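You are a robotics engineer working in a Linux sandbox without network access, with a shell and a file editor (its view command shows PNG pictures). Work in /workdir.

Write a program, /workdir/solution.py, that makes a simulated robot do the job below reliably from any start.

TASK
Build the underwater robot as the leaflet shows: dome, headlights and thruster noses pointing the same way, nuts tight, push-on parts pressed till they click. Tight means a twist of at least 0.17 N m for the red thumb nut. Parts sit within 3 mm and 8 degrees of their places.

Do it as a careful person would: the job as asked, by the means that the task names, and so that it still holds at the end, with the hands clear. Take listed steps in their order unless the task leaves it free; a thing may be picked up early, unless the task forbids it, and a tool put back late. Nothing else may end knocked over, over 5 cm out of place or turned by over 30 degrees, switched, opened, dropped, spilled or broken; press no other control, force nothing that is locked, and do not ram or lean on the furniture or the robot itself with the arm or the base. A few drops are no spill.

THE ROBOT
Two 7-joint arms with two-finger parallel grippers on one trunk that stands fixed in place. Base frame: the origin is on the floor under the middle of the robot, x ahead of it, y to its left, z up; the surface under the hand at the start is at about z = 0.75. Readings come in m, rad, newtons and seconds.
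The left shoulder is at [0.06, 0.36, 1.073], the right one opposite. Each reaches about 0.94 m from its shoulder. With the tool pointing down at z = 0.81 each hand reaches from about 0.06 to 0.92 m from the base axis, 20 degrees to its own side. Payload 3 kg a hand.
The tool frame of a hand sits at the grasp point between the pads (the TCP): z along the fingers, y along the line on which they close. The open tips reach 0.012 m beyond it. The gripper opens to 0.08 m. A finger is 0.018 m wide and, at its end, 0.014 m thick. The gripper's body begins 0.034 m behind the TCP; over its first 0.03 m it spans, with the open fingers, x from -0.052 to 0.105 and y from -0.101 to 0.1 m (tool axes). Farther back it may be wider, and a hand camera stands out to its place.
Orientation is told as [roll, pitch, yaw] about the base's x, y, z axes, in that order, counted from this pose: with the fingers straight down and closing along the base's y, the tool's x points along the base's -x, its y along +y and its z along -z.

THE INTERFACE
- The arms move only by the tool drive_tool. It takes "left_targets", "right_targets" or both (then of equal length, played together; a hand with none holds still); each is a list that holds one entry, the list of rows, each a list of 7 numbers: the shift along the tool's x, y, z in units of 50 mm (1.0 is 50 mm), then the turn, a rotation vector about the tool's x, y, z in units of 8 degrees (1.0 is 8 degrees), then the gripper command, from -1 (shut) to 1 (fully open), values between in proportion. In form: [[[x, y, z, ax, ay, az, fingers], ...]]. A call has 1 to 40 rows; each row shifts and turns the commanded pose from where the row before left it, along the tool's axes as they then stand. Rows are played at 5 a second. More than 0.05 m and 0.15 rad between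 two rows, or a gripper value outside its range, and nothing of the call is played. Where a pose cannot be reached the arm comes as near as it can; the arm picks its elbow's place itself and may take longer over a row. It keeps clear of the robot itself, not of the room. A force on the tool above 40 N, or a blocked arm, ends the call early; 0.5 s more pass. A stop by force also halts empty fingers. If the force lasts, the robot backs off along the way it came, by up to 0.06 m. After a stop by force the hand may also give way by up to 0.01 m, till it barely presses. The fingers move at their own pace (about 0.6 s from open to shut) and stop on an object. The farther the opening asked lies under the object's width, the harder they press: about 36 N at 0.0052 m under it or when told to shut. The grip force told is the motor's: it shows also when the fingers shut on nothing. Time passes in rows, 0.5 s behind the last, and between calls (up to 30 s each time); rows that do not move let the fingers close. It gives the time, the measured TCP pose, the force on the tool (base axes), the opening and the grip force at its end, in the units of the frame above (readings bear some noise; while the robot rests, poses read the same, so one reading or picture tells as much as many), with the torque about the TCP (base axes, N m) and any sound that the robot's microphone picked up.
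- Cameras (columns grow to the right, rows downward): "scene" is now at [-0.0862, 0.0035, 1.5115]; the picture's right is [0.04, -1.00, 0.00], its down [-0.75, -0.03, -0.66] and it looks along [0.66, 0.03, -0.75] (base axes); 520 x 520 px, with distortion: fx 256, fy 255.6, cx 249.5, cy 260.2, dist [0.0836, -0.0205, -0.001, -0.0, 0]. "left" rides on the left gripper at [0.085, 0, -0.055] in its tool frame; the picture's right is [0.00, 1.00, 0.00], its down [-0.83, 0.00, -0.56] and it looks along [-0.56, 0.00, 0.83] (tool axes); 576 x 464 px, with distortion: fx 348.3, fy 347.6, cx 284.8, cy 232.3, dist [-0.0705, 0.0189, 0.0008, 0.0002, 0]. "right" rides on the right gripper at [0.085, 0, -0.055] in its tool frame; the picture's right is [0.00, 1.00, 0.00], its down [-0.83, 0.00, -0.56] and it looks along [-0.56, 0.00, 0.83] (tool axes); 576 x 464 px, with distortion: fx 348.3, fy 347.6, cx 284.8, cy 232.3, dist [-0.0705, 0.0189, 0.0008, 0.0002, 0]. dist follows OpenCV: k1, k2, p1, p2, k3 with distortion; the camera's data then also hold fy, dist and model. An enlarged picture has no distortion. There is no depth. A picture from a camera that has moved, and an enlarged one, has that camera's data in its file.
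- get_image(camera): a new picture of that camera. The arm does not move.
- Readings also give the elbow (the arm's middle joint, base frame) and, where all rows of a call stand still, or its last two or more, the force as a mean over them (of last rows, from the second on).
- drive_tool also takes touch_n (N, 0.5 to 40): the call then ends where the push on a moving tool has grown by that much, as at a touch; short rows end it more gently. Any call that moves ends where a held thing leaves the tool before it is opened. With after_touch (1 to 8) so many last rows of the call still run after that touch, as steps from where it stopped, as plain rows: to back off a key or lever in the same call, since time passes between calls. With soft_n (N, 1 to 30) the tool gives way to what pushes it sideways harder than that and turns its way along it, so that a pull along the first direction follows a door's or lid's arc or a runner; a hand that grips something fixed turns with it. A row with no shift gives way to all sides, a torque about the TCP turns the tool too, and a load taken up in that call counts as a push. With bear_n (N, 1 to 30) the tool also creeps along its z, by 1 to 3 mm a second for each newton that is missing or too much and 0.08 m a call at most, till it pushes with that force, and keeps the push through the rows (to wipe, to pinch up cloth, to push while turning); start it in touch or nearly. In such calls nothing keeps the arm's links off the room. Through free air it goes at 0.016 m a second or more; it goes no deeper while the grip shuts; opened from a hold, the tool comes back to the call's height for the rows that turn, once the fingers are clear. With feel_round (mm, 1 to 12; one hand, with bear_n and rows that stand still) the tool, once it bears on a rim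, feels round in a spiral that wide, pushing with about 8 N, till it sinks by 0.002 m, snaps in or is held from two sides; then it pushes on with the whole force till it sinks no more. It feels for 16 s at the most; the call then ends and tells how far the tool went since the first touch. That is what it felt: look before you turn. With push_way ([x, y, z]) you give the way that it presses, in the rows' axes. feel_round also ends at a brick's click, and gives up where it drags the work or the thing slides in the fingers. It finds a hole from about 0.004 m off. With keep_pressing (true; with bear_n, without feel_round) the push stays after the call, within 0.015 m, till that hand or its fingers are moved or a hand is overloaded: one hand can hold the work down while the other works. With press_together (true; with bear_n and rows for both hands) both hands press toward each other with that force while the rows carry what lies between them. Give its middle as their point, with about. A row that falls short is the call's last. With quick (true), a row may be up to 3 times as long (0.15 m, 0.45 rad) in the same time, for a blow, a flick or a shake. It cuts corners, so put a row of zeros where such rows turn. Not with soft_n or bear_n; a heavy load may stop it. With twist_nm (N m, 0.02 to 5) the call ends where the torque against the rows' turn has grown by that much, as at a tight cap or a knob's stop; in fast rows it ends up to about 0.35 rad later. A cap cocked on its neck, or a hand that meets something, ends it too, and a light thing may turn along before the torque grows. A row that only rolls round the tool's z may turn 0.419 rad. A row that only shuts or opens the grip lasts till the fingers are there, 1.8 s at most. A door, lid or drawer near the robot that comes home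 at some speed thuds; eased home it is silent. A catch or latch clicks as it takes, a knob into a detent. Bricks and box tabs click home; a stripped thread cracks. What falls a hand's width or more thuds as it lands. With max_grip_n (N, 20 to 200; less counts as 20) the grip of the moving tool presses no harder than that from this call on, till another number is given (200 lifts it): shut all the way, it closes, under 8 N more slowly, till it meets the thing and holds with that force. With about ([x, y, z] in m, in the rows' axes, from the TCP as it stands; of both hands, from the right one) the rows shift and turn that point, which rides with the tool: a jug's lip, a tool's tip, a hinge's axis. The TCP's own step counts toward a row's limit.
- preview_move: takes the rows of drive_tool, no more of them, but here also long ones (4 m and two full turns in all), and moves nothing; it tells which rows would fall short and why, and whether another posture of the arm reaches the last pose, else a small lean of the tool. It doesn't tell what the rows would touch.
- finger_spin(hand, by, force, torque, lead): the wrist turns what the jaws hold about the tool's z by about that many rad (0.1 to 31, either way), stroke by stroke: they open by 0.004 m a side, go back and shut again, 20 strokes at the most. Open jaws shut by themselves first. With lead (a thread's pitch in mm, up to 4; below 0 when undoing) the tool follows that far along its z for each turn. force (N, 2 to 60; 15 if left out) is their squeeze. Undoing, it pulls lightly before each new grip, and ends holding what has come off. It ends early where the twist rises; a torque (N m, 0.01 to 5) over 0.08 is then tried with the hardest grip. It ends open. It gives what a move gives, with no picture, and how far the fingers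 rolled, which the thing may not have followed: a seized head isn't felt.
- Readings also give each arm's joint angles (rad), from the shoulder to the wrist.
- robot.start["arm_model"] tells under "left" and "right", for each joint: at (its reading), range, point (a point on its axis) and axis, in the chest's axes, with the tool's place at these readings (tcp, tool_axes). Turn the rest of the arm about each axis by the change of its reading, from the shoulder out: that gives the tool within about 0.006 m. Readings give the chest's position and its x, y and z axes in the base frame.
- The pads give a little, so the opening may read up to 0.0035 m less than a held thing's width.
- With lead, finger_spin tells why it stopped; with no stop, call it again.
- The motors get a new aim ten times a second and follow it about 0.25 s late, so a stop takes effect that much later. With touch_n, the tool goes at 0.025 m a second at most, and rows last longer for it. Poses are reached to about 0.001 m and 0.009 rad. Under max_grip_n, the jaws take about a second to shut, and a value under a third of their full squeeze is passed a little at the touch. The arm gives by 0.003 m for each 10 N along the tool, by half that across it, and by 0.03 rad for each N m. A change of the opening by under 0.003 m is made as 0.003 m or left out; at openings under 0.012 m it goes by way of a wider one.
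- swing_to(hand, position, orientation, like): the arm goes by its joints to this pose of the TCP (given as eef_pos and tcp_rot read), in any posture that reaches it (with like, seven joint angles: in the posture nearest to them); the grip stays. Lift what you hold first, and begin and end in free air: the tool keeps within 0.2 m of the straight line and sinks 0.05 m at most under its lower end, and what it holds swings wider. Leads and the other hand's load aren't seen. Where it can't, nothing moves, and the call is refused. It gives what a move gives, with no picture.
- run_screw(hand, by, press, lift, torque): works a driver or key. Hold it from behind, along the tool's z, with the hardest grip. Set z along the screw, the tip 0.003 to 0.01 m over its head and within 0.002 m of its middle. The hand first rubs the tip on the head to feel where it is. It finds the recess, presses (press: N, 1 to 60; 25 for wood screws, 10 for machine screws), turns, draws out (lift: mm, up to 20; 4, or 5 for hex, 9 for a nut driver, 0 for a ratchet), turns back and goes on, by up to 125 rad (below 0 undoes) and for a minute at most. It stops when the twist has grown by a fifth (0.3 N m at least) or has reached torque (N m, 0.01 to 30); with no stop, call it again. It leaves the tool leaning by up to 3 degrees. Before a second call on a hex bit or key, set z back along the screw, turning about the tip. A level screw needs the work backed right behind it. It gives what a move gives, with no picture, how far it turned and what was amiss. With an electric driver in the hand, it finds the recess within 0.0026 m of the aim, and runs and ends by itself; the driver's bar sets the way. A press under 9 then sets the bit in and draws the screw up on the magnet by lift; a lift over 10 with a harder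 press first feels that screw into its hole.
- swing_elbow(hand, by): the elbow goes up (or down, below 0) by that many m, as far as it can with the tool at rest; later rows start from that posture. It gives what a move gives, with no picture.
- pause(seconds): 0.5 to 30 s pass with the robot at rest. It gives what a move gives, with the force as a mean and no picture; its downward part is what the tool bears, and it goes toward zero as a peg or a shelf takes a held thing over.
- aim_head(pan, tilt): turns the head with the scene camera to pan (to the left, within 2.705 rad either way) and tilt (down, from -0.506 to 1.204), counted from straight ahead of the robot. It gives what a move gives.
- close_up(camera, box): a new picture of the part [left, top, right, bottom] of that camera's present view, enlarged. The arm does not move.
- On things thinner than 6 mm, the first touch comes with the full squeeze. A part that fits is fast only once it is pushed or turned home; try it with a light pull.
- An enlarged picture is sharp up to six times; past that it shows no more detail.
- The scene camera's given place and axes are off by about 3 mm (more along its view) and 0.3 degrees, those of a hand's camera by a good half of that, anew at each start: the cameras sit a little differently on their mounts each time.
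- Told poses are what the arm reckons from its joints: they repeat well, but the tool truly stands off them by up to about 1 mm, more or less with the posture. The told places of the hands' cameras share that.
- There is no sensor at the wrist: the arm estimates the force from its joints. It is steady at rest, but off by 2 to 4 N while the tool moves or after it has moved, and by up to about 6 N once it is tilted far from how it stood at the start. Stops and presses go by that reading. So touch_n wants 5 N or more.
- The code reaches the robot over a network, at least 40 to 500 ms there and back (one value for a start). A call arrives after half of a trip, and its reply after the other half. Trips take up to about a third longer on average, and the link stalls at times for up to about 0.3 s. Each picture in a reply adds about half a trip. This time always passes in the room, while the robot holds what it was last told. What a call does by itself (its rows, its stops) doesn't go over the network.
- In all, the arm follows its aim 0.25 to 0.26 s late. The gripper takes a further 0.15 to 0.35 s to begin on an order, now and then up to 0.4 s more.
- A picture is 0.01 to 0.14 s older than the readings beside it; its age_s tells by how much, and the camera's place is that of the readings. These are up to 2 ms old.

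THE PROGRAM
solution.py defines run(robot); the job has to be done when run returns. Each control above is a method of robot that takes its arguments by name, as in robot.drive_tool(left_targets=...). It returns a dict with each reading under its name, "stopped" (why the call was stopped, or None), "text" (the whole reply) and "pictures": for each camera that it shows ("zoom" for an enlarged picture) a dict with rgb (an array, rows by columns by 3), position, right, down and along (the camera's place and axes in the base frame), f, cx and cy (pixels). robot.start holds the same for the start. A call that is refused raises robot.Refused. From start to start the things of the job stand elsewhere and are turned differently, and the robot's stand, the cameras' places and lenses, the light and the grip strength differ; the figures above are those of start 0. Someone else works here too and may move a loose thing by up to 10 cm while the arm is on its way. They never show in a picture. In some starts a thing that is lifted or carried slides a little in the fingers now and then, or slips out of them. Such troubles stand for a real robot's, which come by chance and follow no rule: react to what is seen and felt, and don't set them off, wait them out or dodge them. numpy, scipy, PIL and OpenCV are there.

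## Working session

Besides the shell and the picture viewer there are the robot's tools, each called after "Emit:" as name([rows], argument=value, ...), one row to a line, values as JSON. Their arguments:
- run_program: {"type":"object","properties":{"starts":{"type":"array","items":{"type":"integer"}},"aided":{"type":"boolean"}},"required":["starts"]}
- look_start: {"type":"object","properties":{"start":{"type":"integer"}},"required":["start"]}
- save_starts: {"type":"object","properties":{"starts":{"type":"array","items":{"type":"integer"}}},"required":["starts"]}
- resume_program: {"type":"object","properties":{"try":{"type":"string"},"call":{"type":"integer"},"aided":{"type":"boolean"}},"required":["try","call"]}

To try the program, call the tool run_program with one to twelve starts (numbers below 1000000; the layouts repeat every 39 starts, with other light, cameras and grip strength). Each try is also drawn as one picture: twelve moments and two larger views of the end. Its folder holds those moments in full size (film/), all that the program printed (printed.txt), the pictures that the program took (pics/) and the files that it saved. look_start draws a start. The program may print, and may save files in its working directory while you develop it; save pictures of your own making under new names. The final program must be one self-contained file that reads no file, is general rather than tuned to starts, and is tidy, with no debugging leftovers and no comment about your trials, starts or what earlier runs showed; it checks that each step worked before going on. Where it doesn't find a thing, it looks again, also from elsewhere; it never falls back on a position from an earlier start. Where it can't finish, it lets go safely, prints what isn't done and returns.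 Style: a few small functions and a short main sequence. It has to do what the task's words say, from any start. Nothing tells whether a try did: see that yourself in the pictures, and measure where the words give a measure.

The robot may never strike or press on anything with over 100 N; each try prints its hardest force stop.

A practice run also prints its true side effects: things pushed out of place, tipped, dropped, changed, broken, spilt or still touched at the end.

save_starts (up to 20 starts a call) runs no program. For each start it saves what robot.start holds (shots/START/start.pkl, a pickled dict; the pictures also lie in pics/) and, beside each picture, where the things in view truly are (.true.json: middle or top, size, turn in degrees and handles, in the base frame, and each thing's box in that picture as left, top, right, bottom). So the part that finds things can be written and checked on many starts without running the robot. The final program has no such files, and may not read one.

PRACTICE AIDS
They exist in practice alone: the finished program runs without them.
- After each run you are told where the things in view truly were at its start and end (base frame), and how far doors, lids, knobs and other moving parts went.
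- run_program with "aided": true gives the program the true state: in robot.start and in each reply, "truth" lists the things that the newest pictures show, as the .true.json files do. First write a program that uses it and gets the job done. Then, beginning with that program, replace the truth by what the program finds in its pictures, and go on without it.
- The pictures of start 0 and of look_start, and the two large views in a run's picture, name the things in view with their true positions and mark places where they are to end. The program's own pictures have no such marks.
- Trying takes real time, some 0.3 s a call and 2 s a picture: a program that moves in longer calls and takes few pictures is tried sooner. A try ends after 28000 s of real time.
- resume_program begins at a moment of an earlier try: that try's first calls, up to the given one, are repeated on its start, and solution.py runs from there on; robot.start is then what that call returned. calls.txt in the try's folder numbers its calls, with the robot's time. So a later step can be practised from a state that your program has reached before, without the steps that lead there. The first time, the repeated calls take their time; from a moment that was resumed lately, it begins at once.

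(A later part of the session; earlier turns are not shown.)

```bash
cd /workdir; wc -l src/*.py; cat src/1_shapes.py
```

```text
  308 src/1_shapes.py
  270 src/2_vision.py
  114 src/3_arm.py
  177 src/4_plan.py
  115 src/5_bench.py
  311 src/6_steps.py
 1295 total
"""Builds the underwater robot kit in the order of its leaflet.

Every part has a small solid model.  Parts are found by their colours, measured by fitting the
model's edges to the hand cameras' pictures, and moved with grasps that are checked for reach and
clearance.  The frame is first carried to where both arms can work on it with the fingers down.
"""
import re
from collections import namedtuple
from functools import cached_property, lru_cache
from itertools import product

import cv2
import numpy as np
from numpy.linalg import inv, norm
from scipy.spatial import KDTree
from scipy.spatial.transform import Rotation

MM = 0.001
TABLE, CELL = 0.75, 0.005
CELLS = np.dstack(np.meshgrid(np.arange(0.4, 1, CELL), np.arange(-0.6, 0.65, CELL), TABLE))
DOWN = np.diag([-1.0, 1.0, -1.0, 1.0])
UNKNOWN, BARE, GREY, DARK, BLUE, GREEN, YELLOW, ORANGE, RED, SHINY, ROTOR = range(11)


class Trouble(Exception):
    """A step did not go as planned; it may be tried again."""


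# ---------------------------------------------------------------- poses

def unit(v):
    return v / np.maximum(norm(v, axis=-1, keepdims=True), 1e-12)


def wrap(angle, period=2 * np.pi):
    return (angle + period / 2) % period - period / 2


def pose(place=(0, 0, 0), turn=(0, 0, 0)):
    T = np.eye(4)
    T[:3, :3] = cv2.Rodrigues(np.array(turn, float))[0]
    T[:3, 3] = place
    return T


def flat(x=0, y=0, z=0, yaw=0):
    return pose((x, y, z), (0, 0, yaw))


def apply(T, points):
    return points @ T[:3, :3].T + T[:3, 3]


def turn_of(T):
    return Rotation.from_matrix(T[:3, :3]).as_rotvec()


def yaw_of(T):
    return np.arctan2(T[1, 0] - T[0, 1], T[0, 0] + T[1, 1])


def lean_of(T):
    return np.arccos(np.clip(T[2, 2], -1, 1))


def apart(A, B):
    return norm(A[:3, 3] - B[:3, 3])


def turned(T, sides):
    """The poses that look like T to a part with so many sides."""
    return [T @ flat(yaw=2 * np.pi * k / (sides or 24)) for k in range(sides or 24)]


# ---------------------------------------------------------------- solid models (drawn in mm)

def circle(r, n=24, phase=0.5):
    a = (np.arange(n) + phase) * 2 * np.pi / n
    return r * np.c_[np.cos(a), np.sin(a)]


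def rect(a, b, rounding=0):
    corners = np.array([[1, 1], [-1, 1], [-1, -1], [1, -1]]) * [a / 2 - rounding, b / 2 - rounding]
    return np.repeat(corners, 4, 0) + circle(rounding, 16) if rounding else corners


def loft(colour, sections, at=(0, 0), axis="z", edges="all", placed=np.eye(4)):
    """A convex solid through outlines at heights along z or x; edges tells which of them show."""
    rings = np.array([np.c_[outline + at, np.full(len(outline), h)] for outline, h in sections]) * MM
    return colour, apply(placed, rings if axis == "z" else rings[..., [2, 0, 1]]), edges


def prism(colour, outline, low, high, *where, **how):
    return loft(colour, [(outline, low), (outline, high)], *where, **how)


def lathe(colour, profile, *where, **how):
    return loft(colour, [(circle(r), h) for r, h in profile], *where, **how)


def dome(r, base, height):
    return [(r * np.cos(a), base + height * np.sin(a)) for a in np.linspace(0, 1.4, 5)]


class Model:
    """Convex solids, kept as their bounding planes and as sample points along their edges."""

    def __init__(self, solids):
        self.colours = np.array([colour for colour, _, _ in solids] + [UNKNOWN])
        self.rings = [rings for _, rings, _ in solids]
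        self.planes, edges, shown = [], [], []
        for _, rings, which in solids:
            ahead = np.roll(rings, -1, 1)
            side = unit(np.cross(ahead[1:] - rings[:-1], rings[1:] - ahead[:-1]))
            cap = np.tile(unit(np.cross(rings[0, 1] - rings[0, 0], rings[0, 2] - rings[0, 1])), (1, rings.shape[1], 1))
            bands = np.vstack([-cap, side, cap])
            normals = bands.reshape(-1, 3)[rings.shape[1] - 1:1 - rings.shape[1]]
            self.planes.append((normals, (rings.reshape(-1, 3) @ normals.T).max(0) - 0.1 * MM))
            around = np.concatenate([rings, ahead, bands[:-1], bands[1:]], -1).reshape(-1, 12)
            along = np.concatenate([rings[:-1], rings[1:], side, np.roll(side, 1, 1)], -1).reshape(-1, 12)
            edges += [along, around[:-rings.shape[1]], around[-rings.shape[1]:]]
            shown += [which == "all"] * (len(along) + len(around) - rings.shape[1]) + [which != "none"] * rings.shape[1]
        edges = np.vstack(edges)
        corners = np.vstack([edges[:, :3], edges[:, 3:6]])
        self.centre = (corners.min(0) + corners.max(0)) / 2
        self.radius = norm(corners - self.centre, axis=1).max()
        run = edges[:, 3:6] - edges[:, :3]
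        counts = np.ceil(norm(run, axis=1) / (1.0 * MM + self.radius / 80)).astype(int)
        edge = np.repeat(np.arange(len(edges)), counts)
        share = np.concatenate([(np.arange(n) + 0.5) / n for n in counts])
        points = edges[edge, :3] + run[edge] * share[:, None]
        self.cloud = points[np.unique(np.round(points / (2.5 * MM)), axis=0, return_index=True)[1]]
        keep = np.array(shown)[edge]
        self.points, edge = points[keep], edge[keep]
        self.tangents, self.faces = unit(run)[edge], edges[edge, 6:].reshape(-1, 2, 3)
        self.sharp = (self.faces[:, 0] * self.faces[:, 1]).sum(1) < 0.8

    def cast(self, eye, rays):
        """For each ray, the multiple of it at which it first meets a solid, and which (-1: none)."""
        first, solid = np.full(len(rays), np.inf), np.full(len(rays), -1)
        near = np.flatnonzero(norm(np.cross(unit(rays), self.centre - eye), axis=1) < self.radius)
        for k, (normals, offsets) in enumerate(self.planes if len(near) else ()):
            slope = rays[near] @ normals.T + 1e-12
            t = (offsets - normals @ eye) / slope
            enter, leave = np.where(slope < 0, t, 0).max(1), np.where(slope > 0, t, np.inf).min(1)
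            hit = (enter < leave) & (enter < first[near])
            first[near[hit]], solid[near[hit]] = enter[hit], k
        return first, solid

    def hides(self, eye, points):
        rays = points - eye
        return self.cast(eye, rays)[0] < 1 - 0.5 * MM / norm(rays, axis=1)

    def outline(self, eye):
        """Indices of the edge points that show from eye."""
        front = (self.faces * (eye - self.points)[:, None]).sum(-1) > 0
        i = np.flatnonzero((front[:, 0] != front[:, 1]) | (front[:, 0] & self.sharp))
        return i[~self.hides(eye, self.points[i])]


def frame_solids():
    solids = [prism(DARK, rect(220, 132), 7.2, 13), prism(DARK, rect(216, 128), 0, 7.2, edges="none")]
    sockets = [(GREEN, rect(49.5, 35.5), (-81, 0))] + [(GREY, rect(17.5, 45.3), (x, 0)) for x in (-35.4, 59.5)]
    for s in (1, -1):
        sockets += [(GREY, rect(29.5, 23.5), (-76, s * 45)), (GREY, rect(25.5, 21.5), (76, s * 45)),
                    (GREY, circle(15.85), (22, s * 45))]
        solids += [prism(SHINY, circle(6.5), 13, 76, (-28, s * 50)),
                   lathe(SHINY, [(3, 76), (3, 88), (2, 89)], (-28, s * 50))]
        solids += [prism(SHINY, circle(3.5), 13, 76, (x, s * 61)) for x in (-105, 105)]
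    for colour, outline, at in sockets:
        hollow = outline * (1 - 3.5 / abs(outline).max(0))
        solids += [prism(colour, outline, 13, 22, at, edges="top"), prism(DARK, hollow, 21, 22.1, at, edges="none")]
    return solids


def deck_solids():
    solids = [prism(GREY, rect(220, 136), 0, 4), prism(DARK, circle(3.9), 4, 15, (-80, 0)),
              loft(DARK, [(rect(70, 14, 2), 4), (rect(70, 14, 2), 32), (rect(67, 11, 2), 34)], edges="none")]
    for s in (1, -1):
        solids += [prism(DARK, circle(19.45), 4, 9.5, (22, s * 45)),
                   prism(SHINY, circle(3.9), 3, 4.1, (-28, s * 50), edges="top")]
        solids += [prism(DARK, rect(11.8, 11.8), 4, 14.8, (x, s * 44)) for x in (-80, 80)]
    return solids


def hull_solids():
    half = np.array([[19.1, 6.2], [26.1, 15.4], [26.1, 43.7], [14, 56.7]])
    flange = np.vstack([half, half[::-1] * [-1, 1]])
    solids = [prism(BLUE, circle(23.6), -45, 58.1, (0, 30.3), "x"), lathe(DARK, dome(22.6, 58.1, 22.3), (0, 30.3), "x")]
    for x in (-47.6, 47.6):
        solids += [prism(SHINY, flange, x - 5.05, x + 5.05, (0, 0), "x"), prism(SHINY, rect(10.1, 38), 0, 6.2, (x, 0))]
    return solids


def propeller_solids():
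    blades = [prism(ORANGE, circle(5.8, 6, 0), -0.5, 0.5, placed=flat(yaw=a) @ pose((0.0106, 0, 0.0047), (0.32, 0, 0)))
              for a in np.radians([0, 120, 240])]
    return [lathe(ORANGE, [(6.15, 0), (6.15, 17.5), (4.65, 19)])] + blades


def guard_solids():
    spokes = [prism(BLUE, rect(40, 2.3), 27, 28.2, edges="top", placed=flat(yaw=a)) for a in np.radians([0, 60, 120])]
    return [prism(BLUE, circle(23.15), 0, 28), prism(SHINY, circle(20), 27, 28.1, edges="top")] + spokes


def thruster_solids():
    axis = (0, 31), "x"
    return [prism(BLUE, circle(18), -13, 13, *axis), prism(DARK, rect(22, 16), 0, 14),
            prism(ROTOR, circle(14.5), -13.1, -12, *axis), prism(SHINY, circle(14.5), 12, 13.1, *axis),
            lathe(DARK, [(5.9, 13), (4.7, 16), (1.5, 20)], *axis)]


def headlight_solids():
    axis = (0, 25), "x"
    return [lathe(DARK, [(8, -12), (11, -9), (11, 9)], *axis), prism(DARK, rect(18, 14), 0, 15.5),
            prism(GREY, circle(12.55), 9, 14.8, *axis), prism(SHINY, circle(10.5), 14.8, 15.1, *axis)]


def battery_solids():
    poles = [prism(SHINY, circle(2.6), 33.8, 35.2, (x, 0)) for x in (-12, 12)]
    return [loft(GREEN, [(rect(42, 28), 0), (rect(42, 28), 31.8), (rect(38, 24), 33.8)])] + poles


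def nut_solids():
    return [prism(RED, circle(12.1), 4.6, 14.9), prism(RED, circle(7), 0, 4.6, edges="none"),
            prism(SHINY, circle(3.3), 14, 15, edges="top")]


def weight_solids():
    return [lathe(SHINY, [(12, 0), (12, 27), (11, 28)]), prism(GREY, circle(11), 27, 28.1, edges="none")]


@lru_cache
def fingers(gap_mm):
    """Both fingers, a little oversize, in the tool's frame."""
    pieces = [[(-1, 16, -8), (-1, 16, 13)], [(11, 28, -36), (11, 28, -22), (6, 17, -7)]]
    return Model([loft(DARK, [(rect(22, b - a) + [0, s * (gap_mm + a + b) / 2], z) for a, b, z in piece])
                  for s in (1, -1) for piece in pieces])


class Kind:
    """A kind of part.  It looks the same from `sides` directions about its upright axis (0: round).

    grips lists the ways to hold it, best first, as (point between the pads, width, heading of the
    hand or None for any) in mm and degrees.  The hand may also lean round the part by `rolls`.
    A fallen part may be held by the `low_grips` as well.
    """

    def __init__(self, name, count, colour, sides, solids, grips, low_grips=(), rolls=(0,)):
        self.name, self.count, self.colour, self.sides, self.model = name, count, colour, sides, Model(solids)
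        self.grips, self.low_grips, self.rolls = list(grips), list(low_grips), rolls


def across(heights, *widths):
    """Grips on a part's upright axis: across y and x with two widths, from any side with one."""
    return [((0, 0, z), w, h) for z in heights for w, h in zip(widths, (0, 90) if widths[1:] else [None])]


FRAME = Kind("frame", 1, DARK, 1, frame_solids(), [((-28, y, 56), 13, None) for y in (-50, 50)])
DECK = Kind("deck", 1, GREY, 1, deck_solids(), [((0, 0, 18), 14, 0), ((0, 0, 21), 70, 90)])
HULL = Kind("pressure hull", 1, BLUE, 1, hull_solids(), [((x, 0, 30.3), 47, 0) for x in (-14, 0, 24, -25)],
            rolls=(0, -15, 15, -25, 25, -33, 33, -36, 36))
GUARD = Kind("propeller guard", 2, BLUE, 6, guard_solids(), across([22], 46), across([14, 7], 46))
FLOAT = Kind("float", 4, YELLOW, 4, [prism(YELLOW, rect(46, 46, 5), 0, 32)], across([23], 46, 46), across([16, 9], 46, 46))
THRUSTER = Kind("thruster", 2, BLUE, 1, thruster_solids(), [((0, 0, 44), 26, 90), ((0, 0, 28), 36, 0)],
                [((0, y, 31), 26, 90) for y in (-13, 13)] + across([7], 16, 22))
BATTERY = Kind("battery pack", 1, GREEN, 2, battery_solids(), across([25], 28, 42), across([17, 9], 28, 42))
BEACON = Kind("beacon", 1, RED, 0, [prism(DARK, circle(9), 0, 35), lathe(RED, [(8.75, 35)] + dome(8.75, 39.6, 10.9))],
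              across([23], 18), across([32], 18))
NUT = Kind("thumb nut", 2, RED, 0, nut_solids(), across([10.5], 24), across([7.5], 24))
PROPELLER = Kind("propeller", 2, ORANGE, 3, propeller_solids(), across([14.5], 12))
HEADLIGHT = Kind("headlight", 2, DARK, 1, headlight_solids(), [((-1.5, 0, 24), 22, 0), ((1.5, 0, 25), 27, 90)],
                 across([7], 14, 18))
WEIGHT = Kind("ballast weight", 2, GREY, 0, weight_solids(), across([19], 24), across([14, 9], 24))
KINDS = [FRAME, DECK, HULL, GUARD, FLOAT, THRUSTER, BATTERY, BEACON, NUT, PROPELLER, HEADLIGHT, WEIGHT]


class Thing:
    """One part.  It stands at T; when fitted or held, it rides at `seat` on its `base`."""

    def __init__(self, kind, seat, base=None):
        self.kind, self.model, self.seat, self.base = kind, kind.model, seat, base

    @property
    def T(self):
        return self.seat if self.base is None else self.base.T @ self.seat

    @T.setter
    def T(self, T):
        self.seat = T if self.base is None else inv(self.base.T) @ T

    def attach(self, base):
        T, self.base = self.T, base
        self.T = T

    @property
    def middle(self):
        return apply(self.T, self.model.centre)

    @property
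    def cloud(self):
        return apply(self.T, self.model.cloud)

    @property
    def fallen(self):
        return self.base is None and bool(lean_of(self.T) > 0.1 or self.T[2, 3] > TABLE + 4 * MM)
```

```bash
cd /workdir; cat src/2_vision.py
```

```text
# ---------------------------------------------------------------- seeing

class View:
    """A picture with its camera's pose T.

    blinds are the (model, pose) pairs of the fingers in it; paint is the table's tint, if known.
    """

    def __init__(self, picture, mount, blinds, paint=None):
        axes = np.c_[picture["right"], picture["down"], picture["along"]]
        self.told = pose(picture["position"], turn_of(axes))
        self.T, self.blinds = self.told @ mount, list(blinds)
        self.focal = np.array([picture["f"], picture.get("fy", picture["f"])])
        self.centre = np.array([picture["cx"], picture["cy"]])
        self.lens = np.array(picture.get("dist", np.zeros(5)), float)
        self.image = cv2.GaussianBlur(picture["rgb"].astype(np.float32), (0, 0), 0.8)
        self.size = np.array(self.image.shape[1::-1])
        self.paint = self.table_tint() if paint is None else paint

    @property
    def eye(self):
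        return self.T[:3, 3]

    def pixels(self, points):
        P = apply(inv(self.T), points)
        u = np.clip(P[..., :2] / np.maximum(P[..., 2:], MM), -1.3, 1.3)
        r2, p = (u * u).sum(-1, keepdims=True), self.lens[[3, 2]]
        u = u * (1 + self.lens[0] * r2 + self.lens[1] * r2 ** 2 + 2 * (u @ p)[..., None]) + p * r2
        return self.centre + self.focal * u

    def ground(self, pixels, z=TABLE):
        """Where the rays through these pixels come down to the height z."""
        u = cv2.undistortPoints(((pixels - self.centre) / self.focal).reshape(-1, 1, 2), np.eye(3), self.lens)[:, 0]
        rays = np.c_[u, np.ones(len(u))] @ self.T[:3, :3].T
        return self.eye + rays * (z - self.eye[2]) / np.minimum(rays[:, 2:], -0.01)

    def sample(self, image, pixels, mode=cv2.INTER_LINEAR):
        return cv2.remap(image, pixels.astype(np.float32), None, mode)

    def shows(self, points, others=()):
        """Which points are in the picture and hidden neither by the fingers nor by other things."""
        q = self.pixels(points)
        seen = (q > 3).all(1) & (q < self.size - 4).all(1)
        for model, T in self.blinds + [(thing.model, thing.T) for thing in others]:
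            seen[seen] = ~model.hides(apply(inv(T), self.eye), apply(inv(T), points[seen]))
        return seen

    def blank(self, image, model, T, border=1):
        """Marks the pixels of a model as UNKNOWN."""
        for rings in model.rings:
            hull = cv2.convexHull(self.pixels(apply(T, rings.reshape(-1, 3))).round().astype(np.int32))
            cv2.fillConvexPoly(image, hull, UNKNOWN)
            cv2.polylines(image, [hull], True, UNKNOWN, border)

    def tints(self):
        """Per pixel the logarithms of red/green, blue/green and brightness."""
        log = np.log(self.image + 6)
        return np.dstack([log[..., 0] - log[..., 1], log[..., 2] - log[..., 1], log.max(-1)])

    def table_tint(self):
        grid = np.array(list(product(np.arange(0.56, 0.9, 0.01), np.arange(-0.45, 0.55, 0.01), [TABLE])))
        table = self.sample(self.tints(), self.pixels(grid[self.shows(grid)])[None])[0]
        for _ in range(2):
            table = table[norm((table - np.median(table, 0)) * [1, 1, 0.2], axis=1).argsort()[:len(table) * 3 // 4]]
        return np.median(table, 0)

    @cached_property
    def colours(self):
        red, blue, light = (self.tints() - self.paint).transpose(2, 0, 1)
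        tests = [(BLUE, (blue > 0.33) & (red < -0.2)), (GREEN, (red < -0.33) & (blue < 0.05)),
                 (RED, (red > 0.33) & (blue > -0.1)), (ORANGE, red > 0.27), (YELLOW, blue < -0.45),
                 (DARK, light < -0.62), (GREY, blue - red > 0.095)]
        colours = np.select([test for _, test in tests], [colour for colour, _ in tests], BARE).astype(np.uint8)
        for model, T in self.blinds:
            self.blank(colours, model, T, 5)
        return colours


def edge_offsets(view, points, tangents, reach):
    """Looks across each model edge, up to `reach` to both sides, for the edge in the picture.

    Returns how far off each point is (m), in which direction, and how clear the edge is (0 to 1).
    """
    q = view.pixels(points)
    along = unit(view.pixels(points + 0.1 * MM * tangents) - q)
    across = along[:, ::-1] * [1, -1]
    P = apply(inv(view.T), points)
    scale = P[:, 2] / view.focal[0]
    width = max(2.0, reach / np.median(scale))
    steps = np.arange(-2 * np.ceil(width) - 2, 2 * np.ceil(width) + 3) / 2
    lines = q[:, None] + across[:, None] * steps[:, None]
    profile = np.sqrt(sum(view.sample(view.image, lines + k * along[:, None]) for k in (-1.5, 0, 1.5)) / 3 + 10)
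    slope = norm(profile[:, 2:] - profile[:, :-2], axis=-1)
    before, here, after, steps = slope[:, :-2], slope[:, 1:-1], slope[:, 2:], steps[2:-2]
    peaks = np.where((here >= before) & (here > after), here, 0)
    best = np.arange(len(q)), (np.sqrt(peaks) * np.exp(-0.8 * (steps / width) ** 2)).argmax(1)
    shift = (before - after)[best] / np.minimum((before - 2 * here + after)[best], -1e-6)
    normals = np.c_[across, -(across * P[:, :2]).sum(1) / P[:, 2]] @ view.T[:3, :3].T
    return -(steps[best[1]] + np.clip(shift, -1, 1) / 4) * scale, normals, np.clip(peaks[best] / 0.25, 0, 1) ** 2


def solve(jacobian, misses, weights, softness, now, doubt):
    """One robust least-squares step for parameters that are `now` off their prior, known to `doubt`."""
    step = np.zeros(len(now))
    for _ in range(5):
        w = weights / (1 + ((misses + jacobian @ step) / softness) ** 2) ** 2 / (0.8 * MM) ** 2
        step = -np.linalg.solve(jacobian.T * w @ jacobian + np.diag(doubt ** -2.0),
                                jacobian.T @ (w * misses) + now / doubt ** 2)
    return step


def motion_rows(frame, points, normals):
    """How the points move along their normals with a small shift and turn of this frame."""
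    normals = normals @ frame[:3, :3]
    return np.c_[normals, np.cross(apply(inv(frame), points), normals)]


STANDING = np.array([20 * MM, 20 * MM, 1e-6, 1e-6, 1e-6, 0.3])
REACHES = np.array([4, 3, 2, 1.5, 1, 0.7, 0.5]) * MM


def shown_edges(view, model, T, others):
    """Indices of the model's edge points that the view shows."""
    i = model.outline(apply(inv(T), view.eye))
    return i[view.shows(apply(T, model.points[i]), others)]


def edge_misses(view, model, T, i, reach):
    """The model's edge points i, and what edge_offsets finds for them."""
    points = apply(T, model.points[i])
    return points, *edge_offsets(view, points, model.tangents[i] @ T[:3, :3].T, reach)


def fit_edges(views, model, T, others=(), doubt=STANDING, axes=None, reaches=REACHES):
    """Moves a model from T, as far as `doubt` allows in `axes`, till its edges lie on the pictures'.

    Returns the pose and the share of the edges that the pictures confirm.
    """
    axes = pose(apply(T, model.centre)) if axes is None else axes
    local, x = inv(axes) @ T, np.zeros(6)
    pixel = norm(apply(T, model.centre) - views[0].eye) / views[0].focal[0]
    for k, reach in enumerate(reaches):
        moved = axes @ pose(x[:3], x[3:])
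        T = moved @ local
        if k % 3 == 0:
            shown = [(view, i) for view in views if len(i := shown_edges(view, model, T, others)) >= 20]
            if not shown:
                return T, 0.0
        points, misses, normals, clear = map(np.concatenate, zip(*[edge_misses(v, model, T, i, reach) for v, i in shown]))
        rows = motion_rows(pose(moved[:3, 3], turn_of(axes)), points, normals)
        x += solve(rows, misses, clear, max(0.5 * reach, 0.7 * pixel), x, doubt)
    return axes @ pose(x[:3], x[3:]) @ local, np.mean(clear * (abs(misses) < 0.2 * MM + pixel))


def fit_mount(views, thing, others):
    """The error of a hand camera's told pose, from pictures of one thing with the wrist turned."""
    x, T0, model = np.zeros(12), thing.T, thing.model
    doubt = np.r_[[1.5 * MM] * 3, [0.003] * 3, STANDING]
    for reach in REACHES:
        T, found = T0 @ pose(x[6:9], x[9:]), []
        for view in views:
            view.T = view.told @ pose(x[:3], x[3:6])
            points, misses, normals, clear = edge_misses(view, model, T, shown_edges(view, model, T, others), reach)
            found.append(np.c_[-motion_rows(view.T, points, normals), motion_rows(T, points, normals), misses, clear])
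        found = np.vstack(found)
        x += solve(found[:, :12], found[:, 12], found[:, 13], max(0.5 * reach, 0.4 * MM), x, doubt)
    return pose(x[:3], x[3:6]), T0 @ pose(x[6:9], x[9:])


def agreement():
    """Reward for seeing a colour (column) where a model has a colour (row)."""
    table = 2 * np.eye(11) - 1
    for a, b in [(DARK, GREY), (BLUE, DARK), (GREEN, DARK), (RED, ORANGE), (RED, DARK)]:
        table[a, b] = table[b, a] = -0.2
    table[SHINY] = table[:, UNKNOWN] = 0
    table[ROTOR] = np.arange(11) == ORANGE
    return table


AGREEMENT = agreement()


def match_colours(view, colours, kind, T, anchors=None, least=0.7):
    """Scores (up to 1) a part at T against the colours, or shifted so that it covers each anchor.

    The score drops when under `least` of the part shows.  Returns the best score and its pose.
    """
    model, n = kind.model, 40 if kind.model.radius > 0.1 else 22
    eye, middle = apply(inv(T), view.eye), apply(T, model.centre)
    u = unit(np.cross(model.centre - eye, [0.6, 0.8, 0]))
    grid = np.linspace(-1.2, 1.2, n) * model.radius
    spots = (model.centre + grid[:, None, None] * u + grid[:, None] * unit(np.cross(model.centre - eye, u))).reshape(-1, 3)
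    solids = model.cast(eye, spots - eye)[1]
    used = cv2.dilate((solids >= 0).reshape(n, n).astype(np.uint8), np.ones((5, 5))).ravel() > 0
    solids, q = solids[used], view.pixels(apply(T, spots[used]))
    labels = model.colours[solids]
    rewards = AGREEMENT[labels]
    rewards[solids < 0] = 0.3 * (np.arange(11) == BARE) - 1.0 * (np.arange(11) == kind.colour)
    rewards /= np.sqrt(np.bincount(solids + 1)[solids + 1])[:, None]
    main = q[labels == kind.colour] if (labels == kind.colour).any() else q
    shifts = np.zeros((1, 2)) if anchors is None else anchors - main.mean(0)
    seen = view.sample(colours, q + shifts[:, None], cv2.INTER_NEAREST)
    full = rewards.max(1)
    scores = rewards[np.arange(len(q)), seen].sum(1) / np.maximum((seen != UNKNOWN) @ full, least * full.sum())
    best = scores.argmax()
    return scores[best], pose(view.ground(view.pixels(middle) + shifts[best], middle[2])[0] - middle) @ T


def search(view, colours, kind, near, rest=np.eye(4)):
    """Likely poses of this kind of part at places that pass the test `near`; rest is how it lies."""
    size = kind.model.radius
    mask = cv2.morphologyEx((colours == kind.colour).astype(np.uint8), cv2.MORPH_OPEN, np.ones((3, 3)))
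    count, blobs, stats, middles = cv2.connectedComponentsWithStats(cv2.dilate(mask, np.ones((5, 5))))
    period = 2 * np.pi / (max(kind.sides, 1) if rest[2, 2] > 0.9 else 1)
    yaws = np.arange(0, period, 0.13 if size > 0.1 else 0.26)
    centre, found = apply(rest, kind.model.centre), []
    for blob in range(1, count):
        at = view.ground(middles[blob], TABLE + centre[2])[0]
        span = size * view.focal[0] / norm(at - view.eye)
        if not near(at) or stats[blob, cv2.CC_STAT_AREA] < 0.3 * span ** 2:
            continue
        step = int(np.clip(span / 7, 1, 6))
        x, y, w, h = stats[blob, :4]
        filled = cv2.dilate((blobs[y:y + h, x:x + w] == blob).astype(np.uint8), np.ones((int(span) // 2 + 1,) * 2))
        anchors = np.argwhere(filled[::step, ::step])[:, ::-1] * step + [x, y]
        anchors = anchors[norm(anchors - middles[blob], axis=1).argsort()[:900 if max(w, h) > 2 * span else 150]]
        tries = [match_colours(view, colours, kind, flat(*at, yaw) @ pose(-centre) @ rest, anchors)
                 for yaw in (yaws if kind.sides or rest[2, 2] < 0.9 else [0])]
        found += sorted(tries, key=lambda t: -t[0])[:3]
    return [T for score, T in sorted(found, key=lambda t: -t[0])[:6] if score > 0.25]


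def colours_without(view, things):
    colours = view.colours.copy()
    for thing in things:
        view.blank(colours, thing.model, thing.T, 3)
    return colours


def measure(view, kind, T, others, least=0.7):
    """Fits a part that stands at about T, also turned where that is hard to tell; returns score and pose."""
    colours, reaches = colours_without(view, others), np.r_[kind.model.radius / 12, REACHES]
    best, doubt = (0, T), STANDING * [1, 1, 1, 1, 1, 1 if kind.sides or T[2, 2] < 0.9 else 1e-6]
    for turn in {THRUSTER: (0, 180), GUARD: (0, 20, 40)}.get(kind, (0,)):
        fitted, edges = fit_edges([view], kind.model, T @ flat(yaw=np.radians(turn)), others, doubt, reaches=reaches)
        score = 0.7 * match_colours(view, colours, kind, fitted, least=least)[0] + 0.3 * edges
        best = max(best, (score, fitted), key=lambda t: t[0])
    return best[0], min(turned(best[1], kind.sides or 1), key=lambda alike: norm(turn_of(inv(T) @ alike)))


def detect(views, kind, others):
    """The best-fitting part of this kind that is none of the others, or None."""
    best = 0.55, None
    for view in views:
        def near(at):
            distances = [norm(other.eye - at) for other in views if other.shows(at[None])[0]]
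            return norm(view.eye - at) < min(distances, default=0) + 0.03 and 0.5 < at[0] < 1 and abs(at[1]) < 0.6

        for T in search(view, colours_without(view, others), kind, near):
            best = max(best, measure(view, kind, T, others), key=lambda t: t[0])
    return None if best[1] is None else Thing(kind, best[1])


def table_outline(views):
    """The outline of the bare table top that the views show."""
    bare = sum(view.sample(view.colours, view.pixels(CELLS), cv2.INTER_NEAREST) == BARE for view in views) > 0
    _, blobs, stats, _ = cv2.connectedComponentsWithStats(cv2.erode(bare.astype(np.uint8), np.ones((5, 5))))
    return cv2.convexHull(CELLS[blobs == 1 + stats[1:, cv2.CC_STAT_AREA].argmax(), :2].astype(np.float32))
```

```bash
cd /workdir; cat src/3_arm.py src/4_plan.py
```

```text
# ---------------------------------------------------------------- the arms

OPEN, CAMERA = 0.08, np.array([0.085, 0, -0.055])


def raised(T, by):
    return flat(z=by) @ T


def backed(T, by):
    """The tool's pose T, drawn back along the fingers."""
    return T @ flat(z=-by)


def looking_down(x, y, height, heading):
    """The tool's pose that has its camera look straight down on (x, y)."""
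    return flat(x, y, TABLE + height, heading) @ pose(turn=(0, 0.595, 0)) @ DOWN @ pose(-CAMERA)


class Arm:
    """One arm with its gripper and camera.  T is the tool's pose as last read, aim as last commanded."""

    def __init__(self, robot, side):
        self.robot, self.side, self.sign = robot, side, 1 if side == "left" else -1
        self.shoulder = np.add(robot.start["chest position"], robot.start["arm_model"][side]["point"][0])
        self.home = flat(0.43, 0.45 * self.sign, 1.08) @ DOWN
        self.posture = [0.1 * self.sign, -0.3, 0.1 * self.sign, 2.4, 0, 1.0, 0.2 * self.sign]
        self.mount, self.paint, self.opening, self.snapped = np.eye(4), None, OPEN, False
        self.read(robot.start)

    def read(self, reply):
        turn = Rotation.from_euler("xyz", reply[self.side + "_tcp_rot"]).as_rotvec()
        self.T = self.aim = pose(reply[self.side + "_eef_pos"], turn) @ DOWN
        self.gap = reply[self.side + "_finger_gap"]
        self.stopped = reply["stopped"] or ("out of reach" if "out of reach" in reply["text"] else None)
        self.snapped |= bool(re.search("heard:.*(snap|click)", reply["text"]))

    def call(self, control, **arguments):
        try:
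            reply = getattr(self.robot, control)(**arguments)
        except self.robot.Refused as refusal:
            raise Trouble(f"{control} was refused: {refusal}")
        self.read(reply)
        return reply

    def wrist(self, T):
        """Where the forearm ends when the tool is at T."""
        flange = backed(T, 0.207)[:3, 3]
        inward = self.shoulder - flange
        return flange + 0.088 * unit(inward - (inward @ T[:3, 2]) * T[:3, 2])

    def heading(self, T):
        """The hand's heading at T, counted without passing the wrist's stop, and its offset from mid-range."""
        x, y, _ = T[:3, 3] - self.shoulder
        middle = np.arctan2(y, x) - self.sign * np.pi / 4
        offset = wrap(yaw_of(T @ DOWN) - middle)
        return middle + offset, offset

    def reaches(self, T, slack=4 * MM):
        return norm(self.wrist(T) - self.shoulder) < 0.7194 - slack and abs(self.heading(T)[1]) < 2.7

    def line(self, A, B, pace=1.0):
        """Poses from A to B, one for each row."""
        ends = []
        for T in (A, B):
            heading = self.heading(T)[0]
            ends.append(np.r_[T[:3, 3], turn_of(T @ DOWN @ flat(yaw=-heading)), heading])
        way = ends[1] - ends[0]
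        rows = max(norm(way[:3]) / 0.045, (norm(way[3:6]) + abs(way[6])) / 0.135, 1e-6) / pace
        return [pose(p[:3], p[3:6]) @ flat(yaw=p[6]) @ DOWN for p in np.linspace(*ends, int(np.ceil(rows)) + 1)[1:]]

    def drive(self, poses, **options):
        """Plays one row for each pose; tells whether the last was reached without a stop."""
        steps = [inv(A) @ B for A, B in zip([self.aim] + poses, poses)]
        rows = [np.r_[S[:3, 3] / 0.05, turn_of(S) / np.radians(8), 2 * self.opening / OPEN - 1].tolist() for S in steps]
        for i in range(0, len(rows), 40):
            self.call("drive_tool", **{self.side + "_targets": [rows[i:i + 40]]}, **options)
            if self.stopped:
                return False
        self.aim = poses[-1]
        return True

    def move(self, *goals, pace=1.0, **options):
        return self.drive([T for A, B in zip((self.aim,) + goals, goals) for T in self.line(A, B, pace)], **options)

    def unwind(self):
        """Goes home by the joints, to the posture that the arm had at the start."""
        self.call("swing_to", hand=self.side, position=self.home[:3, 3].tolist(), orientation=[0, 0, 0], like=self.posture)

    def grip(self, opening):
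        self.opening = min(opening, OPEN)
        self.drive([self.aim])

    def press(self, force, **options):
        """Pushes straight down, then eases off again."""
        self.drive([self.aim] * 5, bear_n=force, push_way=(-self.T[2, :3]).tolist(), **options)
        self.drive([raised(self.aim, 6 * MM)], touch_n=5)
        self.aim = self.T

    def settle(self):
        """Lets the arm come to rest, and learns how far it stays from its aim (half of it, if that is little)."""
        aim = self.aim
        self.call("pause", seconds=0.6)
        miss, share = inv(aim) @ self.T, 0.5 if apart(aim, self.T) < 1.5 * MM else 1
        self.aim = aim @ pose(miss[:3, 3] * share, turn_of(miss) * share)

    def look(self):
        self.settle()
        picture = self.robot.get_image(camera=self.side)["pictures"][self.side]
        view = View(picture, self.mount, [(fingers(round(self.gap / MM)), self.T)], self.paint)
        self.paint = view.paint
        return view


# ---------------------------------------------------------------- planning

HOVER = 0.05
Grasp = namedtuple("Grasp", "T width cost")
Move = namedtuple("Move", "cost arm grasp target")


@lru_cache
def hand_boxes(opening):
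    """The hand as boxes in the tool's frame: their lowest and highest corners, and their front corners."""
    w = opening / MM / 2
    boxes = [(-21, 21, -102, 102, -34), (-33, 33, -102, 102, -50), (-52, 0, -17, 17, -44), (70, 105, -14, 14, -47),
             (0, 105, -16, 16, -60), (-55, 55, -55, 55, -105)]
    for inner, outer, front in [(w, w + 15, 12), (w, w + 21, -7), (w, w + 27, -14)]:
        boxes += [(-10, 10, inner, outer, front), (-10, 10, -outer, -inner, front)]
    x0, x1, y0, y1, front = np.array(boxes).T * MM
    corners = np.vstack([np.c_[x, y, front] for x in (x0, x1) for y in (y0, y1)])
    return np.c_[x0, y0, front * 0 - 0.25], np.c_[x1, y1, front], corners


def hand_corners(T, opening):
    return apply(T, hand_boxes(opening)[2])


def clears_table(T, opening):
    return -T[2, 2] > 0.53 and hand_corners(T, opening)[:, 2].min() > TABLE + 2 * MM


def clearance(T, opening, points):
    """The least distance of the points from the hand at T, or on its way there along the fingers."""
    low, high, _ = hand_boxes(opening)
    points = apply(inv(T), points)
    points = points[(abs(points[:, :2]) < 0.125).all(1) & (points[:, 2] < 0.03)][:, None]
    return norm(np.maximum(0, np.maximum(low - points, points - high)), axis=-1).min(initial=0.02)


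@lru_cache
def grasps_of(kind, fallen=False):
    """The hand's poses round a part, in the part's frame.  A slanted hand may use a corner of its pads."""
    grasps = []
    for rank, (point, width, heading) in enumerate(kind.grips + kind.low_grips * fallen):
        headings = range(0, 360, 15) if heading is None else (heading, heading + 180)
        tilts = range(-180, 180, 6) if fallen else range(-49, 50, 7)
        for roll, yaw, tilt in np.radians(list(product(kind.rolls, headings, tilts))):
            T = pose(np.array(point) * MM, (roll, 0, 0)) @ flat(yaw=yaw) @ pose(turn=(0, tilt, 0))
            for shift, depth in [(0, 7)] + [(-6, 9.5), (6, 9.5)] * int(fallen or lean_of(T) > 0.55):
                grasps.append(Grasp(T @ flat(shift * MM, 0, depth * MM) @ DOWN, width * MM, 0.3 * rank + abs(shift) / 3))
    return [grasp for grasp in grasps if clearance(grasp.T, grasp.width + 8 * MM, kind.model.cloud) > 1.5 * MM]


def cloud_of(things):
    return np.vstack([thing.cloud for thing in things] + [np.zeros((1, 3))])


def hand_cost(arm, T, opening, points, need):
    """How awkward it is for the hand to be at T among the points; infinite with under `need` to spare."""
    if not (clears_table(T, opening) and arm.reaches(T) and arm.reaches(raised(T, HOVER))):
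        return np.inf
    corners, wrist = hand_corners(T, opening), arm.wrist(T)
    behind = corners[:, 0] - max(0.885, T[0, 3] + 0.045) - 0.3 * (corners[:, 2] - TABLE)
    under = points[norm(points[:, :2] - wrist[:2], axis=1) < 0.15, 2].max(initial=TABLE)
    room = clearance(T, opening, points) if behind.max() < 0 and wrist[2] - under > 0.07 else 0
    if room < need:
        return np.inf
    return max(0, 12 * MM / room - 1) + 0.1 * arm.heading(T)[1] ** 2 + 2.5 * lean_of(T @ DOWN)


def ways_to_take(bench, thing, others, upright=False, spare=8 * MM):
    """The grasps with which the thing can be picked up, as moves without a target, best first.

    After failed tries the order is stirred, so that other grasps get their turn.
    """
    points, ways = cloud_of(others), []
    points = points[norm(points - thing.middle, axis=1) < 0.4]
    for arm, grasp in product(bench.arms, grasps_of(thing.kind, thing.fallen)):
        if not upright or grasp.T[2, 2] < -0.9999:
            cost = hand_cost(arm, thing.T @ grasp.T, grasp.width + spare, points, spare / 4)
            ways.append(Move(cost + grasp.cost + bench.failures * bench.dice.random(), arm, grasp, None))
    return sorted((way for way in ways if way.cost < np.inf), key=lambda way: way.cost)


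def best_move(ways, targets, points):
    """Of these ways to take a thing, the best that can also put it at one of the targets, or None."""
    best, known = Move(np.inf, None, None, None), {}
    points = points[norm(points - targets[0][:3, 3], axis=1) < 0.4]
    for way, target in product(ways, targets):
        if way.cost >= best.cost:
            break
        T = target @ way.grasp.T
        key = way.arm, way.grasp.width, (T * 2000).round().astype(int).tobytes()
        if key not in known:
            known[key] = hand_cost(way.arm, T, way.grasp.width + 4 * MM, points, 1 * MM)
        if way.cost + known[key] < best.cost:
            best = way._replace(cost=way.cost + known[key], target=target)
    return best if best.arm else None


def gap_to_frame(points, sites):
    """How far the points lie from the outline of the frame at the nearest of these sites, seen from above."""
    beyond = [abs(apply(inv(site), points)[..., :2]) - [0.11, 0.068] for site in sites]
    return norm(np.maximum(0, beyond), axis=-1).min(0)


def frame_way(bench, site):
    """Poses of the frame on its way to the site."""
    return [pose((bench.the(FRAME).T - site)[:3, 3] * share) @ site for share in (0, 0.3, 0.6)]


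def rests(thing):
    """Ways to set a thing down, centred on the origin: upright, or as much nearer to that as can be."""
    lean, toppled_about = lean_of(thing.T), np.cross(thing.T[2, :3], [0, 0, 1])
    axis = max((grasp.T[:3, 1] for grasp in grasps_of(thing.kind)), key=lambda y: y @ toppled_about - abs(y[2]))
    turns = [pose(turn=axis * angle) for angle in (0, 0.15, 0.3, 0.45, np.pi / 2) if angle == 0 or angle < lean - 0.5]
    for T in turns + [thing.T] * int(lean > 0.5):
        yield pose(-np.r_[apply(T, thing.model.centre)[:2], apply(T, thing.model.cloud)[:, 2].min()]) @ T


def table_merit(bench, thing, avoid):
    """For each cell of the table, how good it is to put the thing there; far below zero where it must not be."""
    cells, others = CELLS.reshape(-1, 3), bench.others(thing)
    edge = np.array([cv2.pointPolygonTest(bench.outline, cell[:2], True) for cell in cells])
    room = KDTree(cloud_of(others)[:, :2]).query(cells[:, :2])[0]
    site = gap_to_frame(cells, bench.kept_free + [bench.the(FRAME).T])
    toppled = lean_of(thing.T) > 0.5
    merit = 6 * np.minimum(room, 0.15 if toppled else 0.03) + 3 * np.minimum(site, 0.06)
    merit[(edge < (0.05 if toppled else 0.015)) | (room < 0.012) | (site < 0.035)] = -100
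    for point in avoid:
        merit[norm(cells[:, :2] - point[:2], axis=1) < 0.15] = -100
    for far in (other.middle for other in others if bench.stretch(other.middle) > 0.8 and other in bench.loose()):
        shoulder = min((arm.shoulder for arm in bench.arms), key=lambda shoulder: norm(shoulder - far))
        merit -= 0.2 * (norm((cells - far - 0.12 * unit(shoulder - far))[:, :2], axis=1) < 0.17)
    return merit.reshape(CELLS.shape[:2]).astype(np.float32)


def free_places(bench, thing, rest, merit):
    """Poses on the table where the thing, lying as `rest`, is out of the way and within reach, best first."""
    places, spots = [], CELLS[::3, ::3]
    for yaw in yaw_of(thing.T) + np.radians(range(0, 360, 30)):
        T, footprint = flat(yaw=yaw) @ rest, np.zeros((61, 61), np.uint8)
        cv2.fillConvexPoly(footprint, cv2.convexHull((30.5 + apply(T, thing.model.cloud)[:, :2] / CELL).astype(np.int32)), 1)
        cost = norm(spots - thing.middle, axis=2) + 0.02 * abs(wrap(yaw - yaw_of(thing.T))) - cv2.erode(merit, footprint)[::3, ::3]
        good = (cost < 10) & (bench.stretch(spots) < 0.77)
        places += [(c, spot, T) for c, spot in zip(cost[good], spots[good])]
    places.sort(key=lambda place: place[0])
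    return [flat(*spot) @ T for _, spot, T in places[:60] + places[60::len(places) // 200 + 1]]


def move_to_free_place(bench, thing, ways, avoid=(), onward=()):
    """One of these ways to take a thing, with a free place to set it down, or None.

    If `onward` ways are given, one of them has to be able to take it on from there.
    """
    others, merit = bench.others(thing), table_merit(bench, thing, avoid)
    points = cloud_of(others)
    for rest in rests(thing):
        fit = [way for way in ways if clears_table(raised(rest, TABLE) @ way.grasp.T, way.grasp.width + 4 * MM)][:200]
        for place in free_places(bench, thing, rest, merit) if fit else ():
            costs = (hand_cost(way.arm, place @ way.grasp.T, way.grasp.width + 8 * MM, points, 4 * MM) for way in onward[:40])
            move = (not onward or any(cost < np.inf for cost in costs)) and best_move(fit, [place], points)
            if move:
                return move
    return None


def hindrance(bench, thing, spared):
    """A loose part that keeps the hands from the thing, and the places that must stay free for them."""
    loose, options = [other for other in bench.loose() if other is not thing and other not in spared], []
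    for way in ways_to_take(bench, thing, bench.others(thing, *loose))[:100]:
        T = thing.T @ way.grasp.T
        hindering = [other for other in loose if hand_cost(way.arm, T, way.grasp.width + 8 * MM, other.cloud, 2 * MM) == np.inf]
        if hindering:
            options.append((len(hindering), hindering[0], [T[:3, 3], way.arm.wrist(T)]))
    if not options:
        raise Trouble(f"there is no way to move the {thing.kind.name}")
    return min(options, key=lambda option: option[0])[1:]
```

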